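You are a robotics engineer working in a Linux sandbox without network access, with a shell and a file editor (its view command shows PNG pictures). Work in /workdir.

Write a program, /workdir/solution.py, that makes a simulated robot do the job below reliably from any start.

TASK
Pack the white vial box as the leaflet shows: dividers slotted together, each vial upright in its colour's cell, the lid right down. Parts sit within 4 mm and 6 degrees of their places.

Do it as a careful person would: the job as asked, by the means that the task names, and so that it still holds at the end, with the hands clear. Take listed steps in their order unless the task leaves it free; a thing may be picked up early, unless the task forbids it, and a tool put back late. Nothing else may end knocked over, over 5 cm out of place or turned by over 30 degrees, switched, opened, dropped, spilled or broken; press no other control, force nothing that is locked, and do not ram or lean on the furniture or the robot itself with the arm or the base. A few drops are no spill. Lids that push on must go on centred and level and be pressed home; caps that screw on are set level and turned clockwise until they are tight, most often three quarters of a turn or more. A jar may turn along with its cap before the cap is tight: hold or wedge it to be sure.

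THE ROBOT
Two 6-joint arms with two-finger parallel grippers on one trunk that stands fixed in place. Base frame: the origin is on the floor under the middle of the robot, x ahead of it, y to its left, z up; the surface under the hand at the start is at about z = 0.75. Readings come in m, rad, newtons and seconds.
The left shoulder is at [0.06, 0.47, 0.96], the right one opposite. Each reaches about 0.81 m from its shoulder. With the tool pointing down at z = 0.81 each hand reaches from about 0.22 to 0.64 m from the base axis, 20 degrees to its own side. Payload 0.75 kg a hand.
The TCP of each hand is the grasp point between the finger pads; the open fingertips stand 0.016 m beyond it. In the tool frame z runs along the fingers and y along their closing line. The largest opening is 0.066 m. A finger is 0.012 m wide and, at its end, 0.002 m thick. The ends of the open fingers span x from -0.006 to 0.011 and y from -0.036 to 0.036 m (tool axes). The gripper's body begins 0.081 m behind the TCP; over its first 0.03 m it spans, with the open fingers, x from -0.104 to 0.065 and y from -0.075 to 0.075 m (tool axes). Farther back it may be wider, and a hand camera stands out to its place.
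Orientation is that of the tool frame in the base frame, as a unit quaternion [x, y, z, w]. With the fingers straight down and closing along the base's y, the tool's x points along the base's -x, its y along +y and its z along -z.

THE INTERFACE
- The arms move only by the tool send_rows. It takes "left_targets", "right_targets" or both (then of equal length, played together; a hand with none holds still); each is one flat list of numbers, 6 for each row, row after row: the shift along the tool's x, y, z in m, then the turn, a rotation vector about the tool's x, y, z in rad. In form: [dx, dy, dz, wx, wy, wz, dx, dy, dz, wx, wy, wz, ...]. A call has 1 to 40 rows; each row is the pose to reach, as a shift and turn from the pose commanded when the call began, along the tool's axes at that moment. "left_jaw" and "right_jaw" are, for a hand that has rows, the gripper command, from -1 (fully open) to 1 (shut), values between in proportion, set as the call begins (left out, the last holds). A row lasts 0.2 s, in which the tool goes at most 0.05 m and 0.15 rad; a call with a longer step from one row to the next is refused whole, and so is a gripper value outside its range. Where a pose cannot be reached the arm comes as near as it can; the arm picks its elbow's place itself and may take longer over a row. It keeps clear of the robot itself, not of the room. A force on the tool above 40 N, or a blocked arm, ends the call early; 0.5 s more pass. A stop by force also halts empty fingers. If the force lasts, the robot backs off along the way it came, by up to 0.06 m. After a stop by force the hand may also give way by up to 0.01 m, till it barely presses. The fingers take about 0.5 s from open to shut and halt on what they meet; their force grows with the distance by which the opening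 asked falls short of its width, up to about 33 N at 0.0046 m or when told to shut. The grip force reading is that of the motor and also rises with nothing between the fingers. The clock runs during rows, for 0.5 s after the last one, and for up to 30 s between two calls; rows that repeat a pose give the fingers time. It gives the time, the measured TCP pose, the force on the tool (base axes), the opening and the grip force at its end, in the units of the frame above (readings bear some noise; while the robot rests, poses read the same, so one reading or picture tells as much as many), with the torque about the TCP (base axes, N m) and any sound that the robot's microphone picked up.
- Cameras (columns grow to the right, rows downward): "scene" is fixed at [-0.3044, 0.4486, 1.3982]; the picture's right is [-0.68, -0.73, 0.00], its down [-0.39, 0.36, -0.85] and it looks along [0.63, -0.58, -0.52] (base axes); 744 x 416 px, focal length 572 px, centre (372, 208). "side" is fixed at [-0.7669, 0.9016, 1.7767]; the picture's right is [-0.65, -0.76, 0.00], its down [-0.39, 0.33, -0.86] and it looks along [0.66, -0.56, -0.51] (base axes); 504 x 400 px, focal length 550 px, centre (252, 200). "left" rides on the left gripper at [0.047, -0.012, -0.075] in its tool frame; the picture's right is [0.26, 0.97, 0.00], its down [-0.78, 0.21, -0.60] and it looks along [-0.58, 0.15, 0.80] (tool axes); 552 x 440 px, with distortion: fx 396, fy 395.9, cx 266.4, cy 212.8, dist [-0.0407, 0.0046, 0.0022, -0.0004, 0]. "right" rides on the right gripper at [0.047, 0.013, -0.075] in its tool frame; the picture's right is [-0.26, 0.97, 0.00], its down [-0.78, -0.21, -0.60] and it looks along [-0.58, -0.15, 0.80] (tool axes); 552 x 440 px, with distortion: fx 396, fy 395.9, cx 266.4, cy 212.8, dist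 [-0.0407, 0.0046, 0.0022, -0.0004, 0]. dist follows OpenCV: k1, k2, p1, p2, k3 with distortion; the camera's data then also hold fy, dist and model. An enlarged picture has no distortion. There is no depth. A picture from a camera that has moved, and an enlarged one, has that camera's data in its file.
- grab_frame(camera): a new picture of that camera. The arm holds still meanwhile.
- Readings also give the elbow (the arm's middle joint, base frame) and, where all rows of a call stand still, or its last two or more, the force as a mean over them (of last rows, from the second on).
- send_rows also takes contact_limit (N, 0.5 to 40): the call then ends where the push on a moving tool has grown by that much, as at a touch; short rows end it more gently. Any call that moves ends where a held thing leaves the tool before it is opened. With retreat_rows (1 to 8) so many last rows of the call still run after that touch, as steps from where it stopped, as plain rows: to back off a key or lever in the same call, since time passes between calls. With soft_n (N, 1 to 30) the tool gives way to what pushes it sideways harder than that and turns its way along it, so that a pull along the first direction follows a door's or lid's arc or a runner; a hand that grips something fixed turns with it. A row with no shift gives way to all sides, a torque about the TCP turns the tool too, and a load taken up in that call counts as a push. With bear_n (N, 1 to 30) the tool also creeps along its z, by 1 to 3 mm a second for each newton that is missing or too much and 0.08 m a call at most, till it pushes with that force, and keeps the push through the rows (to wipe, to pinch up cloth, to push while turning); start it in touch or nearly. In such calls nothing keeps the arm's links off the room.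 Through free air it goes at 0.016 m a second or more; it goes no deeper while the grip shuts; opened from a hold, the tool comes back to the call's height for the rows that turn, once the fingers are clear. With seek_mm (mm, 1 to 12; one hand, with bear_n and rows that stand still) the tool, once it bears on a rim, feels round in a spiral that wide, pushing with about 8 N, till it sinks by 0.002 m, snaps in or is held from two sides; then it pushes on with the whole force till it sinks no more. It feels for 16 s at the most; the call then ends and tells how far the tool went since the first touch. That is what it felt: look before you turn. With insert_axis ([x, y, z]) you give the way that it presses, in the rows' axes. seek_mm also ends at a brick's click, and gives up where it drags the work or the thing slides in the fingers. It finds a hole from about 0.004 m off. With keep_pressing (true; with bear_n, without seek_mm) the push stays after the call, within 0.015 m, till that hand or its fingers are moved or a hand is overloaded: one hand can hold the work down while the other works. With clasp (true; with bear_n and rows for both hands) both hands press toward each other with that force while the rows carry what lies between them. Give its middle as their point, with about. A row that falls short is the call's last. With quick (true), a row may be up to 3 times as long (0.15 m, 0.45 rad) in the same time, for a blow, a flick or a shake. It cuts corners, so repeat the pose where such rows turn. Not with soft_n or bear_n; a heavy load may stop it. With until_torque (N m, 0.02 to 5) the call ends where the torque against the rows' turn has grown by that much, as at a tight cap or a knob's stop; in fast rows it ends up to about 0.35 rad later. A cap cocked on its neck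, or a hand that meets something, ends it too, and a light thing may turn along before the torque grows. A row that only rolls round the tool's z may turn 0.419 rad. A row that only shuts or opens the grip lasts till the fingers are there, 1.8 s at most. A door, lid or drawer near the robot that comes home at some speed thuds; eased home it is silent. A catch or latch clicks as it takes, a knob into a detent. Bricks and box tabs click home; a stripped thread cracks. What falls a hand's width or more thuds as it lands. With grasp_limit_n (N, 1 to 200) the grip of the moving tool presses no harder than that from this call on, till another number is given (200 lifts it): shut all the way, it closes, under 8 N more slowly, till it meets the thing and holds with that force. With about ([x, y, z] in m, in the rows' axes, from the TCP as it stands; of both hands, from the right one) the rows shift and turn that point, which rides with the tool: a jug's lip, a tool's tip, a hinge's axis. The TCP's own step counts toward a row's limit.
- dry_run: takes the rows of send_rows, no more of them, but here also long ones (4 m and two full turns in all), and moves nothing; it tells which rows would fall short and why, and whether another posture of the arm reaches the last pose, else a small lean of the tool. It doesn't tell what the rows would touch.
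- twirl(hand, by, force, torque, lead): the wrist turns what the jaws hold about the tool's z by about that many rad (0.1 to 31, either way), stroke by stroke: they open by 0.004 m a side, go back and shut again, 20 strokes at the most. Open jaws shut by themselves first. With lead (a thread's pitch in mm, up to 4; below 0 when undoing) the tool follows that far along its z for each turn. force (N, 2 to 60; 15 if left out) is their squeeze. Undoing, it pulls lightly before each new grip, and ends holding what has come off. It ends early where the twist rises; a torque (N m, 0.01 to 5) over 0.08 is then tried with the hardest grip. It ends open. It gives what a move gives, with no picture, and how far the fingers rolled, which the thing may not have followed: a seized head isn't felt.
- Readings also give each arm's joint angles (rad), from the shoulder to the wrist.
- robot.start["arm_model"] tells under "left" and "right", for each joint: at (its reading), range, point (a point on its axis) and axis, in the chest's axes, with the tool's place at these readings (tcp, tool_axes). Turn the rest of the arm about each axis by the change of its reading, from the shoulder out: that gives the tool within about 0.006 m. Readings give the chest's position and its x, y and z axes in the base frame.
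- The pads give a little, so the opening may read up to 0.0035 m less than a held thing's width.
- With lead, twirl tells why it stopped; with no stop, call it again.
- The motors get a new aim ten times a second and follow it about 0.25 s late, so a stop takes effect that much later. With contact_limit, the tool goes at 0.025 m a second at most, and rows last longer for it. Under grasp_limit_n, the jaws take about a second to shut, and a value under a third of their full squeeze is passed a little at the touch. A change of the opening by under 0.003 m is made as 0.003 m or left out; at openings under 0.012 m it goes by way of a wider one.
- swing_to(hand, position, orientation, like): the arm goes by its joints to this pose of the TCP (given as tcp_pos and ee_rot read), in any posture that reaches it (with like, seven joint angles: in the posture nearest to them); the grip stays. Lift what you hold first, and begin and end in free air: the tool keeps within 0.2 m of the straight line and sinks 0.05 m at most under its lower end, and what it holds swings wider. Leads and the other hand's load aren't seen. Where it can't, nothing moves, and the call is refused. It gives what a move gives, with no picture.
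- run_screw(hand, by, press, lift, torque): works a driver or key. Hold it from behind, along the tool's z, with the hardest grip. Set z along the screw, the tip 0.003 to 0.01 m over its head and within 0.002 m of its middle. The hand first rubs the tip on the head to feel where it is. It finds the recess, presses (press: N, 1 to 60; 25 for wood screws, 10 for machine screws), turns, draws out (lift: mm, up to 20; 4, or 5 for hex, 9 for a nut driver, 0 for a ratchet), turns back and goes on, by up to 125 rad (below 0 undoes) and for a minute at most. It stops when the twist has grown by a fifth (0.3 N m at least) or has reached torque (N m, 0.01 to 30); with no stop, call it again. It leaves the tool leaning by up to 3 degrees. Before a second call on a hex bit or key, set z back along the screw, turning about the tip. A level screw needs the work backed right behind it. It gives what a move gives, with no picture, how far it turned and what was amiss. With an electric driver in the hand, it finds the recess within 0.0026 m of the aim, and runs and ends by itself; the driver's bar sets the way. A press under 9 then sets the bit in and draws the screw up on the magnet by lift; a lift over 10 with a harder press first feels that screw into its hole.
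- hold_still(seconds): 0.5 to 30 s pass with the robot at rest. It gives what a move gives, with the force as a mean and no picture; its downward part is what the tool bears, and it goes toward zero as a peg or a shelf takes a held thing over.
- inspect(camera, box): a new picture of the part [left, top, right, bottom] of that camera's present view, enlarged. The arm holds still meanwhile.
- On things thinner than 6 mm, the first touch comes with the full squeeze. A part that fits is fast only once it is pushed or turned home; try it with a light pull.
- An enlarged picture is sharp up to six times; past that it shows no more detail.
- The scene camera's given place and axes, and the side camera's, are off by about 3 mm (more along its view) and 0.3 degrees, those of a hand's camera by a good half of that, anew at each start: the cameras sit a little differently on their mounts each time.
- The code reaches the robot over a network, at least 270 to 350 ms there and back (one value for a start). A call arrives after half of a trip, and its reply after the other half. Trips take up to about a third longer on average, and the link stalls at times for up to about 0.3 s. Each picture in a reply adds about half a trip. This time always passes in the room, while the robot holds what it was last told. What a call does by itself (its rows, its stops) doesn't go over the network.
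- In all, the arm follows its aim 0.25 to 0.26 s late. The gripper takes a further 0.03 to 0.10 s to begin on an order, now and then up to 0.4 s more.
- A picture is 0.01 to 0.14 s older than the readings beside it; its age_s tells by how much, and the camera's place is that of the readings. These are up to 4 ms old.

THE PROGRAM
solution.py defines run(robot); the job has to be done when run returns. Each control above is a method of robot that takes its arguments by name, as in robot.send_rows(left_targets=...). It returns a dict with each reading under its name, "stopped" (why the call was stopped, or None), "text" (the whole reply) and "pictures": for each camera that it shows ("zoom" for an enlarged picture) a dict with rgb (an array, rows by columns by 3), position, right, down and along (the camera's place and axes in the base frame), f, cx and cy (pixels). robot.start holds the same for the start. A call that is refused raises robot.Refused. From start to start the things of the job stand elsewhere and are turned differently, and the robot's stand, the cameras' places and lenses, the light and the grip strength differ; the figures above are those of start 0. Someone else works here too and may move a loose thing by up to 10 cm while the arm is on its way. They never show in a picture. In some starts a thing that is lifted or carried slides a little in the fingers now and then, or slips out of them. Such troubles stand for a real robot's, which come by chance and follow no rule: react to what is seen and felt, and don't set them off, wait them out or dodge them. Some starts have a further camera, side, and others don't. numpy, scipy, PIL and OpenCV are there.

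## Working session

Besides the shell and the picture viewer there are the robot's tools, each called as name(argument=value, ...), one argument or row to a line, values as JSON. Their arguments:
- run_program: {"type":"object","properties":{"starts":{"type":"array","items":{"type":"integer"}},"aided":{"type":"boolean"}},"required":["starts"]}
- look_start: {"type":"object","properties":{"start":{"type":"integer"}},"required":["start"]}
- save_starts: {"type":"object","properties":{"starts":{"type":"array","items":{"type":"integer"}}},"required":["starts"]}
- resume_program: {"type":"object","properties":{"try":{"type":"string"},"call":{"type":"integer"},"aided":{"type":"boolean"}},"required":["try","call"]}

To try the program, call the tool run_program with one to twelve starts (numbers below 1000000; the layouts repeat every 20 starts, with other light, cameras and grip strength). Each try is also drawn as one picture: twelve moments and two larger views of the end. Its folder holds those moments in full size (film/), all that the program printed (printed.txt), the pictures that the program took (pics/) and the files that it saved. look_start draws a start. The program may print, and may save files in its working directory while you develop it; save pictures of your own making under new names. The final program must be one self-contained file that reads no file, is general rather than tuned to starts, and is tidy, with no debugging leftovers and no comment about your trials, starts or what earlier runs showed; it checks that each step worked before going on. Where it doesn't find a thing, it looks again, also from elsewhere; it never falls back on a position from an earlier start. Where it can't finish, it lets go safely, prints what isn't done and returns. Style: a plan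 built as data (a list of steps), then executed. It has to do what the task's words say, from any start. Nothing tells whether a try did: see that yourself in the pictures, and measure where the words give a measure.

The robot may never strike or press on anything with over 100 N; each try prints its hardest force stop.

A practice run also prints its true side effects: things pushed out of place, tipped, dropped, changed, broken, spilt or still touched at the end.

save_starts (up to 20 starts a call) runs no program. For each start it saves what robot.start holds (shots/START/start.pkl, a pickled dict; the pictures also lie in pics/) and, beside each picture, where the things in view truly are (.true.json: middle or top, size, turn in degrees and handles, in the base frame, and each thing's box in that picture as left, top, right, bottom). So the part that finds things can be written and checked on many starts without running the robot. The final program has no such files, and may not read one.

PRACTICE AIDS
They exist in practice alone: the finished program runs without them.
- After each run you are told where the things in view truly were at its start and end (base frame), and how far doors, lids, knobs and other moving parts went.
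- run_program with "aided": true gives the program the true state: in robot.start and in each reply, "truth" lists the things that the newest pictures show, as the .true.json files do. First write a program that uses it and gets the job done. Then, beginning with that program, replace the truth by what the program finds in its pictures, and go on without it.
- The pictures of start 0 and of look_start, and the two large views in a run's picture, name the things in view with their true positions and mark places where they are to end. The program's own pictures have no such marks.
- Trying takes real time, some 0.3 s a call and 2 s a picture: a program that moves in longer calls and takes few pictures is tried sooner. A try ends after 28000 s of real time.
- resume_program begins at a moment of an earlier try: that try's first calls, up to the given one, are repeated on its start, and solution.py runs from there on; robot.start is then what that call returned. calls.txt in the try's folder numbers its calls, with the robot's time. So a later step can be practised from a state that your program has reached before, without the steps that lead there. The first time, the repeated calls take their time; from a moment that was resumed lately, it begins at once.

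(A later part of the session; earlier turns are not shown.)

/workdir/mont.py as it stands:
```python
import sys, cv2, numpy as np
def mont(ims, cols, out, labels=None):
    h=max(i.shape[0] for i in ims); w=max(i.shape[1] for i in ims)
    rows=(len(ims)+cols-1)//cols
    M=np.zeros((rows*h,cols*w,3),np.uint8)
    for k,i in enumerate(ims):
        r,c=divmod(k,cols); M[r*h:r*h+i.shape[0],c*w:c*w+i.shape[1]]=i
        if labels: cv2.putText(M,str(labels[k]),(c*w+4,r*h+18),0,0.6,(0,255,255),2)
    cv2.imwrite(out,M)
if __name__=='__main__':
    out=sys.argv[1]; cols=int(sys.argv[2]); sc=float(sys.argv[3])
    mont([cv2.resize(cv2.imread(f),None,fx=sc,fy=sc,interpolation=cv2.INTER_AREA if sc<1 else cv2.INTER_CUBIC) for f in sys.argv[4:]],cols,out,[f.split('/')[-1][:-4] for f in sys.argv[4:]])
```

run_program(
  starts=[10],
  aided=true,
)

```text
start 10: the program ran to its end; ended at 5 s after 8 calls; force stops 0; side effects: none; picture: runs/002_start10/film.png
truly, at the start (base frame, m): white vial box middle [0.368, 0.0, 0.778], turned -108.0 degrees; long card divider middle [0.336, -0.219, 0.78], turned -85.0 degrees; short card divider middle [0.267, -0.18, 0.78], turned -85.0 degrees; short card divider middle [0.274, -0.245, 0.78], turned -85.0 degrees; white box lid middle [0.464, -0.231, 0.78], turned 33.0 degrees; red sealed vial middle [0.372, 0.265, 0.793], turned -90.0 degrees; red sealed vial middle [0.308, 0.215, 0.793], turned -90.0 degrees; yellow sealed vial middle [0.308, 0.315, 0.793], turned -90.0 degrees; yellow sealed vial middle [0.372, 0.165, 0.793], turned -90.0 degrees; green sealed vial middle [0.279, 0.109, 0.789], turned -152.0 degrees; green sealed vial middle [0.369, 0.354, 0.789], turned 104.0 degrees; blue sealed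 vial middle [0.372, 0.215, 0.793], turned -90.0 degrees; blue sealed vial middle [0.308, 0.265, 0.793], turned -90.0 degrees; divider holder middle [0.348, -0.238, 0.759], turned -85.0 degrees; vial cap middle [0.554, -0.093, 0.782], turned -90.0 degrees; vial cap middle [0.554, -0.05, 0.782], turned -90.0 degrees
truly, at the end (base frame, m): white vial box middle [0.368, 0.0, 0.778], turned -108.0 degrees; long card divider middle [0.336, -0.219, 0.78], turned -85.0 degrees; short card divider middle [0.267, -0.18, 0.78], turned -85.0 degrees; short card divider middle [0.274, -0.245, 0.78], turned -85.0 degrees; white box lid middle [0.464, -0.231, 0.78], turned 33.0 degrees; red sealed vial middle [0.372, 0.265, 0.793], turned -90.0 degrees; red sealed vial middle [0.308, 0.215, 0.793], turned -90.0 degrees; yellow sealed vial middle [0.308, 0.315, 0.793], turned -90.0 degrees; yellow sealed vial middle [0.372, 0.165, 0.793], turned -90.0 degrees; green sealed vial middle [0.279, 0.109, 0.789], turned -152.0 degrees; green sealed vial middle [0.369, 0.354, 0.789], turned 104.0 degrees; blue sealed vial middle [0.372, 0.215, 0.793], turned -90.0 degrees; blue sealed vial middle [0.308, 0.265, 0.793], turned -90.0 degrees; divider holder middle [0.348, -0.238, 0.759], turned -85.0 degrees; vial cap middle [0.554, -0.093, 0.782], turned -90.0 degrees; vial cap middle [0.554, -0.05, 0.782], turned -90.0 degrees
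.165, 0.793], 'size': [0.022, 0.022, 0.078], 'yaw': -90.0, 'tilt': 0, 'foot_top_z': [0.754, 0.832]}, {'name': 'green sealed vial', 'centre': [0.279, 0.109, 0.789], 'size': [0.022, 0.022, 0.078], 'yaw': -152.0, 'tilt': 0, 'foot_top_z': [0.75, 0.828]}, {'name': 'green sealed vial', 'centre': [0.369, 0.354, 0.789], 'size': [0.022, 0.022, 0.078], 'yaw': 104.0, 'tilt': 0, 'foot_top_z': [0.75, 0.828]}, {'name': 'blue sealed vial', 'centre': [0.372, 0.215, 0.793], 'size': [0.022, 0.022, 0.078], 'yaw': -90.0, 'tilt': 0, 'foot_top_z': [0.754, 0.832]}, {'name': 'blue sealed vial', 'centre': [0.308, 0.265, 0.793], 'size': [0.022, 0.022, 0.078], 'yaw': -90.0, 'tilt': 0, 'foot_top_z': [0.754, 0.832]}, {'name': 'divider holder', 'centre': [0.348, -0.238, 0.759], 'size': [0.2, 0.22, 0.019], 'yaw': -85.0, 'tilt': 0, 'foot_top_z': [0.75, 0.769]}, {'name': 'vial cap', 'centre': [0.554, -0.093, 0.782], 'size': [0.012, 0.012, 0.007], 'yaw': -90.0, 'tilt': 0, 'foot_top_z': [0.779, 0.786]}]
2.69 times; it has an f, cx and cy of its own {'position': array([ 0.2945, -0.0697,  1.0471]), 'right': array([ 0.2499,  0.968 , -0.02  ]), 'down': array([ 0.7873, -0.1911,  0.5862]), 'along': array([ 0.5635, -0.1622, -0.81  ]), 'f': 1063.6, 'cx': 458.2, 'cy': 584.9, 'age_s': 0.025, 'rgb': (443, 552, 3)}
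time_s: 4.4
left_tcp_pos: [0.2998, 0.1893, 1.0857]
left_ee_rot: [0.001, 1.0, 0.009, -0.007]
left_ft_force: [-0.1, 0.8, 0.2]
left_wrist_torque: [-0.11, -0.04, -0.02]
left_finger_gap: 0.066
left_grasp_force: 0.1
left_joint angles: [0.864, 0.052, 0.0, 1.422, 0.0, 1.691, 0.86]
left_elbow: [0.109, 0.4131, 1.2561]
right_tcp_pos: [0.3421, -0.083, 0.9661]
right_ee_rot: [-0.003, 1.0, -0.004, -0.005]
right_ft_force: [0.5, 0.3, 0.9]
right_wrist_torque: [-0.04, 0.05, -0.03]
right_finger_gap: 0.066
right_grasp_force: 0.0
right_joint angles: [0.939, 0.45, 0.0, 1.25, 0.003, 1.457, 0.932]
right_elbow: [0.1689, -0.321, 1.204]
right joints allow a turn about the tool's z of: [2.094, -3.84]
chest position: [0.0, -0.0, 0.96]
chest axes: [[1.0, 0.0, 0.0], [0.0, 1.0, 0.0], [0.0, 0.0, 1.0]] [] ['stopped', 'text', 'time_s', 'left_tcp_pos', 'left_ee_rot', 'left_ft_force', 'left_wrist_torque', 'left_finger_gap', 'left_grasp_force', 'left_joint angles', 'left_elbow', 'right_tcp_pos', 'right_ee_rot', 'right_ft_force', 'right_wrist_torque', 'right_finger_gap', 'right_grasp_force', 'right_joint angles', 'right_elbow', "right joints allow a turn about the tool's z of", 'chest position', 'chest axes', 'truth', 'pictures']
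```

```bash
cd /workdir; ls -R runs | head -60; cat runs/002_start10/calls.txt; grep -v truth runs/002_start10/printed.txt | cut -c1-400 | head -20; python3 mont.py v/a.png 2 1 runs/002_start10/pics/*zoom.png
```

```text
runs:
002_start10

runs/002_start10:
calls.txt
film
film.png
pics
printed.txt
solution.py

runs/002_start10/film:
00_0s.png
01_0s.png
02_0s.png
03_0s.png
04_0s.png
05_0s.png
06_5s.png
07_5s.png
08_5s.png
09_5s.png
10_5s.png
11_5s.png

runs/002_start10/pics:
000_left.json
000_left.png
000_right.json
000_right.png
000_scene.json
000_scene.png
000_side.json
000_side.png
001_zoom.json
001_zoom.png
002_zoom.json
002_zoom.png
003_zoom.json
003_zoom.png
004_zoom.json
004_zoom.png
005_zoom.json
005_zoom.png
006_right.json
006_right.png
007_zoom.json
007_zoom.png
1 0.2 s inspect
2 0.7 s inspect
3 1.2 s inspect
4 1.6 s inspect
5 2.3 s inspect
6 2.8 s grab_frame
7 3.2 s inspect
8 4.4 s send_rows
1.26 times; it has an f, cx and cy of its own {'position': array([0.1461, 0.8225, 1.4135]), 'right': array([-0.9419, -0.3358,  0.    ]), 'down': array([-0.1916,  0.5373, -0.8214]), 'along': array([ 0.2758, -0.7737, -0.5704]), 'f': 720.4, 'cx': 468.9, 'cy': 161.4, 'age_s': 0.051, 'rgb': (416, 744, 3)}
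2.97 times; it has an f, cx and cy of its own {'position': array([0.1461, 0.8225, 1.4135]), 'right': array([-0.9419, -0.3358,  0.    ]), 'down': array([-0.1916,  0.5373, -0.8214]), 'along': array([ 0.2758, -0.7737, -0.5704]), 'f': 1698.1, 'cx': 957.4, 'cy': 172.3, 'age_s': 0.066, 'rgb': (416, 744, 3)}
2.97 times; it has an f, cx and cy of its own {'position': array([0.1461, 0.8225, 1.4135]), 'right': array([-0.9419, -0.3358,  0.    ]), 'down': array([-0.1916,  0.5373, -0.8214]), 'along': array([ 0.2758, -0.7737, -0.5704]), 'f': 1698.1, 'cx': 675.1, 'cy': 291.2, 'age_s': 0.08, 'rgb': (416, 744, 3)}
2.97 times; it has an f, cx and cy of its own {'position': array([0.1461, 0.8225, 1.4135]), 'right': array([-0.9419, -0.3358,  0.    ]), 'down': array([-0.1916,  0.5373, -0.8214]), 'along': array([ 0.2758, -0.7737, -0.5704]), 'f': 1698.1, 'cx': 764.2, 'cy': -65.4, 'age_s': 0.084, 'rgb': (416, 744, 3)}
2.97 times; it has an f, cx and cy of its own {'position': array([0.1461, 0.8225, 1.4135]), 'right': array([-0.9419, -0.3358,  0.    ]), 'down': array([-0.1916,  0.5373, -0.8214]), 'along': array([ 0.2758, -0.7737, -0.5704]), 'f': 1698.1, 'cx': 184.8, 'cy': 231.8, 'age_s': 0.059, 'rgb': (416, 744, 3)}
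taken [{'name': 'white vial box', 'centre': [0.368, 0.0, 0.778], 'size': [0.116, 0.062, 0.056], 'yaw': -108.0, 'tilt': 0, 'foot_top_z': [0.75, 0.806]}, {'name': 'long card divider', 'centre': [0.336, -0.219, 0.78], 'size': [0.105, 0.002, 0.05], 'yaw': -85.0, 'tilt': 0, 'foot_top_z': [0.755, 0.805]}, {'name': 'short card divider', 'centre': [0.267, -0.18, 0.78], 'size': [0.051, 0.002, 0.05], 'yaw':
2.69 times; it has an f, cx and cy of its own {'position': array([ 0.2945, -0.0697,  1.0471]), 'right': array([ 0.2499,  0.968 , -0.02  ]), 'down': array([ 0.7873, -0.1911,  0.5862]), 'along': array([ 0.5635, -0.1622, -0.81  ]), 'f': 1063.6, 'cx': 458.2, 'cy': 584.9, 'age_s': 0.025, 'rgb': (443, 552, 3)}
time_s: 4.4
left_tcp_pos: [0.2998, 0.1893, 1.0857]
left_ee_rot: [0.001, 1.0, 0.009, -0.007]
left_ft_force: [-0.1, 0.8, 0.2]
left_wrist_torque: [-0.11, -0.04, -0.02]
left_finger_gap: 0.066
left_grasp_force: 0.1
left_joint angles: [0.864, 0.052, 0.0, 1.422, 0.0, 1.691, 0.86]
left_elbow: [0.109, 0.4131, 1.2561]
right_tcp_pos: [0.3421, -0.083, 0.9661]
right_ee_rot: [-0.003, 1.0, -0.004, -0.005]
right_ft_force: [0.5, 0.3, 0.9]
right_wrist_torque: [-0.04, 0.05, -0.03]
```

View /workdir/v/a.png

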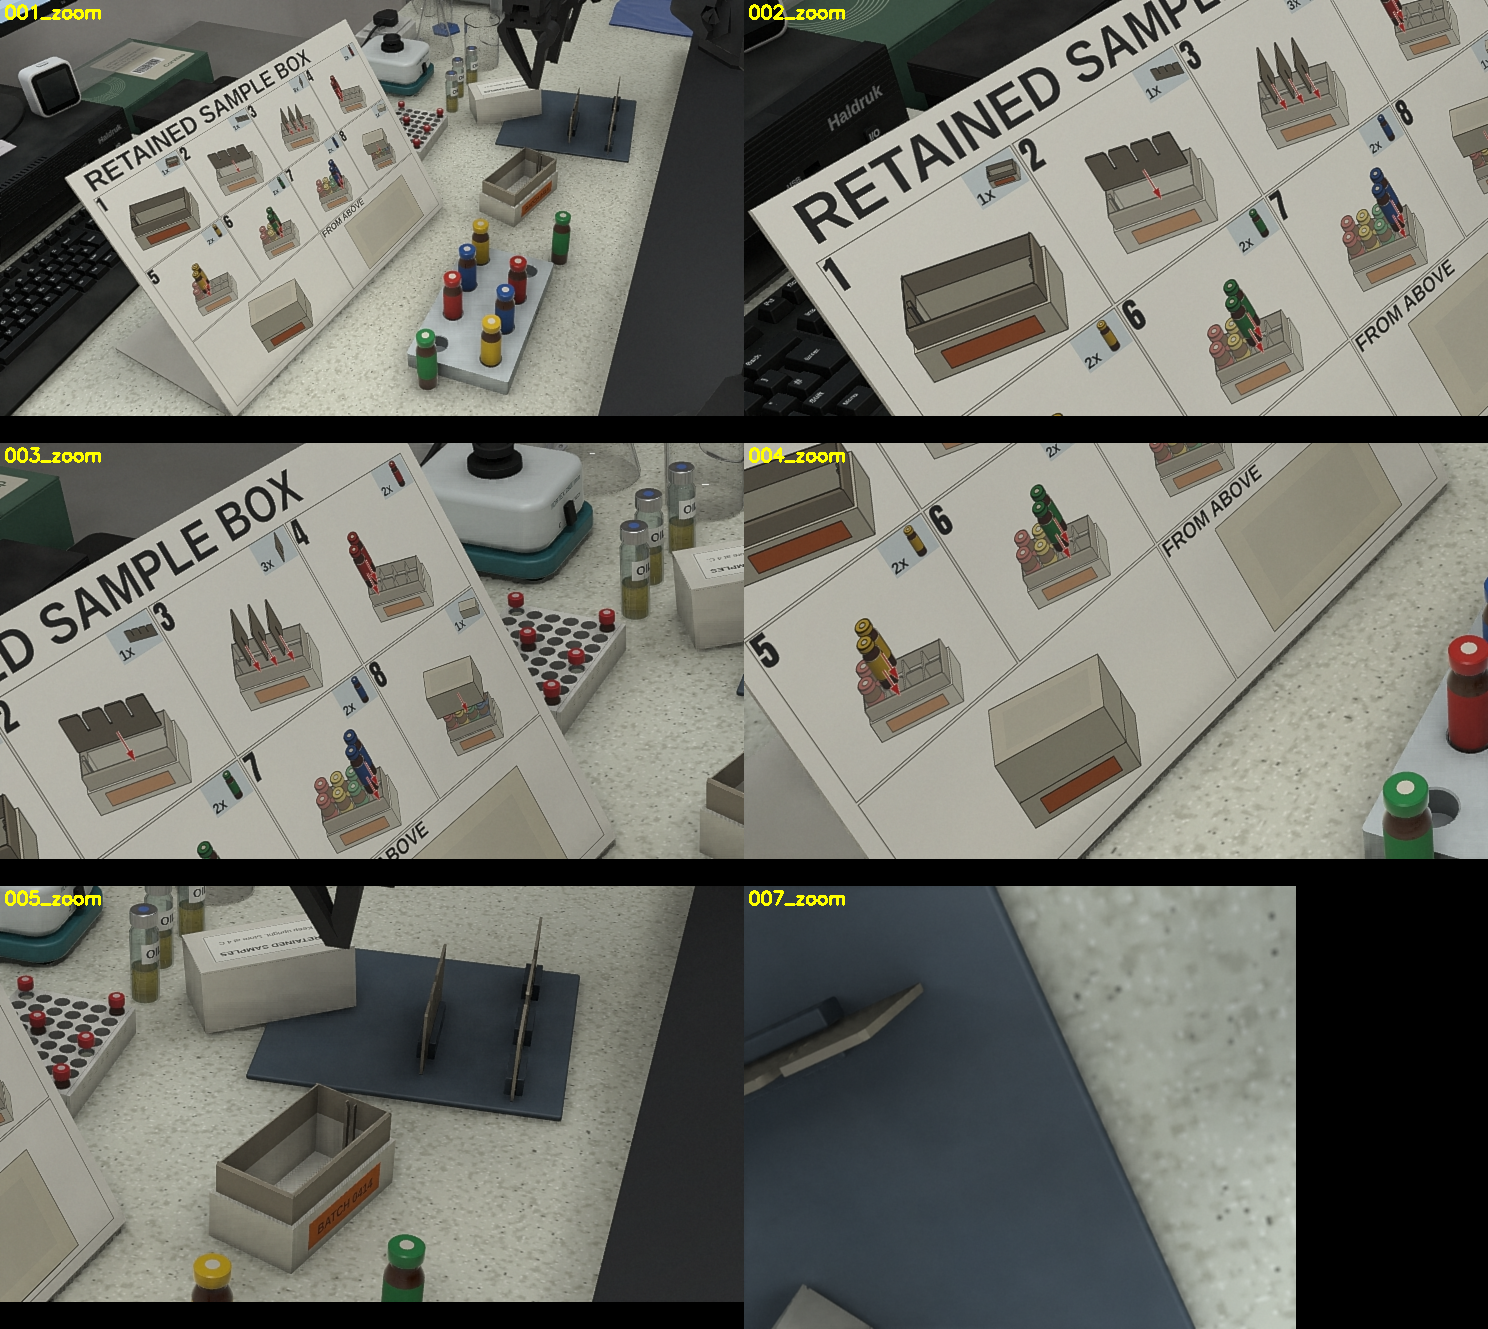

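look_start(
  start=19,
)

```text
time_s: 0.0
left_tcp_pos: [0.3235, 0.1438, 1.015]
left_ee_rot: [0.001, 1.0, 0.009, -0.007]
left_ft_force: [-0.3, -0.4, 0.2]
left_wrist_torque: [-0.04, 0.0, 0.0]
left_finger_gap: 0.0659
left_grasp_force: 0.0
left_joint angles: [0.892, 0.223, 0.0, 1.429, 0.002, 1.511, 0.888]
left_elbow: [0.1381, 0.373, 1.2391]
right_tcp_pos: [0.3632, -0.2066, 1.0473]
right_ee_rot: [-0.002, 1.0, -0.005, -0.008]
right_ft_force: [-0.5, 0.1, -0.8]
right_wrist_torque: [-0.06, 0.01, -0.04]
right_finger_gap: 0.0659
right_grasp_force: 0.2
right_joint angles: [0.714, 0.155, 0.0, 1.415, 0.003, 1.59, 0.709]
right_elbow: [0.14, -0.401, 1.2467]
chest position: [0.0, -0.0, 0.9601]
chest axes: [[1.0, -0.0002, 0.0], [0.0002, 1.0, 0.0], [0.0, 0.0, 1.0]]
pictures: runs/003_start19/pics/000_scene.png, runs/003_start19/pics/000_right.png, runs/003_start19/pics/000_left.png, runs/003_start19/pics/000_side.png
```

```bash
cd /workdir; cat > solution.py <<'E'
import numpy as np, pickle
from scipy.spatial.transform import Rotation as Rot
LOG=[]
class Arm:
    def __init__(s,robot,side):
        s.robot=robot; s.side=side
        s.p=np.array(robot.start[side+'_tcp_pos']); s.R=Rot.from_quat(robot.start[side+'_ee_rot']).as_matrix()
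    def path(s,poses,tag='',**kw):
        rows=[]
        for p,R in poses:
            rows+=list(s.R.T@(p-s.p))+list(Rot.from_matrix(s.R.T@R).as_rotvec())
        r=s.robot.send_rows(**{s.side+'_targets':[float(x) for x in rows]},**kw)
        s.p,s.R=np.array(poses[-1][0]),poses[-1][1]
        LOG.append((tag,s.side,s.p,s.R,{k:v for k,v in r.items() if k not in('pictures','truth')}))
        return r
    def go(s,p,R,step=0.03,tag='',hold=0,**kw):
        p=np.array(p,float)
        w=Rot.from_matrix(s.R.T@R).as_rotvec()
        n=int(max(1,np.ceil(np.linalg.norm(p-s.p)/step),np.ceil(np.linalg.norm(w)/0.12)))
        return s.path([(s.p+(p-s.p)*k/n,s.R@Rot.from_rotvec(w*k/n).as_matrix()) for k in range(1,n+1)]+[(p,R)]*hold,tag,**kw)
def down(yaw=0): return Rot.from_euler('z',yaw,degrees=True).as_matrix()@np.diag([-1.,1,-1])
def run(robot):
    a=Arm(robot,'right')
    p0=np.array([0.37,-0.1,0.92])
    r=robot.swing_to(hand='right',position=list(p0),orientation=[0,1,0,0])
    a.p,a.R=p0,down()
    LOG.append(('swing','right',a.p,a.R,{k:v for k,v in r.items() if k not in('pictures','truth')}))
    print(r['text'])
    for k in range(3):
        r=robot.hold_still(seconds=1.0); LOG.append(('hold','right',a.p,a.R,{k:v for k,v in r.items() if k not in('pictures','truth')}))
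    for ax in range(3):
        e=np.eye(3)[ax]
        for d in list(range(2,22,2))+list(range(18,-22,-2))+list(range(-18,2,2)):
            a.go(p0+e*d/1000,down(),tag=f'ax{ax}')
    for ax in range(3):
        e=np.eye(3)[ax]
        for d in list(range(1,6))+list(range(4,-6,-1))+list(range(-4,1)):
            a.go(p0,Rot.from_rotvec(e*np.radians(d)).as_matrix()@down(),tag=f'rot{ax}')
    rng=np.random.default_rng(0)
    for k in range(30):
        a.go([rng.uniform(.25,.45),rng.uniform(-.4,-.05),rng.uniform(.9,1.0)],down(rng.uniform(-90,90)),tag='rand')
        r=robot.hold_still(seconds=1.0); LOG.append(('hold','right',a.p,a.R,{k:v for k,v in r.items() if k not in('pictures','truth')}))
    pickle.dump((LOG,robot.start['arm_model'],{k:v for k,v in robot.start.items() if k!='pictures'}),open('log.pkl','wb'))
E
```

```text
(no output)
```

run_program(
  starts=[10],
)

```text
start 10: the program ran to its end; ended at 329 s after 244 calls; force stops 0; side effects: none; picture: runs/004_start10/film.png
truly, at the start (base frame, m): white vial box middle [0.368, 0.0, 0.778], turned -108.0 degrees; long card divider middle [0.336, -0.219, 0.78], turned -85.0 degrees; short card divider middle [0.267, -0.18, 0.78], turned -85.0 degrees; short card divider middle [0.274, -0.245, 0.78], turned -85.0 degrees; white box lid middle [0.464, -0.231, 0.78], turned 33.0 degrees; red sealed vial middle [0.372, 0.265, 0.793], turned -90.0 degrees; red sealed vial middle [0.308, 0.215, 0.793], turned -90.0 degrees; yellow sealed vial middle [0.308, 0.315, 0.793], turned -90.0 degrees; yellow sealed vial middle [0.372, 0.165, 0.793], turned -90.0 degrees; green sealed vial middle [0.279, 0.109, 0.789], turned -152.0 degrees; green sealed vial middle [0.369, 0.354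, 0.789], turned 104.0 degrees; blue sealed vial middle [0.372, 0.215, 0.793], turned -90.0 degrees; blue sealed vial middle [0.308, 0.265, 0.793], turned -90.0 degrees; divider holder middle [0.348, -0.238, 0.759], turned -85.0 degrees; vial cap middle [0.554, -0.093, 0.782], turned -90.0 degrees; vial cap middle [0.554, -0.05, 0.782], turned -90.0 degrees
truly, at the end (base frame, m): white vial box middle [0.368, 0.0, 0.778], turned -108.0 degrees; long card divider middle [0.336, -0.219, 0.78], turned -85.0 degrees; short card divider middle [0.267, -0.18, 0.78], turned -85.0 degrees; white box lid middle [0.464, -0.231, 0.78], turned 33.0 degrees; red sealed vial middle [0.372, 0.265, 0.793], turned -90.0 degrees; red sealed vial middle [0.308, 0.215, 0.793], turned -90.0 degrees; yellow sealed vial middle [0.308, 0.315, 0.793], turned -90.0 degrees; yellow sealed vial middle [0.372, 0.165, 0.793], turned -90.0 degrees; green sealed vial middle [0.279, 0.109, 0.789], turned -152.0 degrees; green sealed vial middle [0.369, 0.354, 0.789], turned 104.0 degrees; blue sealed vial middle [0.372, 0.215, 0.793], turned -90.0 degrees; blue sealed vial middle [0.308, 0.265, 0.793], turned -90.0 degrees; headspace cap middle [0.555, -0.314, 0.821], turned -90.0 degrees; lab beaker middle [0.565, -0.4, 0.797], turned -90.0 degrees; headspace cap middle [0.563, -0.262, 0.821], turned -90.0 degrees; headspace vial middle [0.555, -0.314, 0.787], turned -90.0 degrees
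time_s: 1.1
left_tcp_pos: [0.2998, 0.1892, 1.0857]
left_ee_rot: [0.001, 1.0, 0.009, -0.007]
left_ft_force: [0.2, -0.4, -0.4]
left_wrist_torque: [-0.08, -0.02, -0.06]
left_finger_gap: 0.066
left_grasp_force: 0.0
left_joint angles: [0.864, 0.052, 0.0, 1.422, 0.0, 1.691, 0.86]
left_elbow: [0.109, 0.4131, 1.2561]
right_tcp_pos: [0.3686, -0.1003, 0.9155]
right_ee_rot: [0.002, 1.0, -0.005, -0.004]
right_ft_force: [0.4, 0.4, 2.7]
right_wrist_torque: [-0.04, 0.09, -0.07]
right_finger_gap: 0.066
right_grasp_force: 0.0
right_joint angles: [0.874, 0.496, 0.0, 1.346, 0.002, 1.314, 0.876]
right_elbow: [0.185, -0.3201, 1.196]
chest position: [0.0, -0.0, 0.96]
chest axes: [[1.0, 0.0, 0.0], [0.0, 1.0, 0.0], [0.0, 0.0, 1.0]]
```

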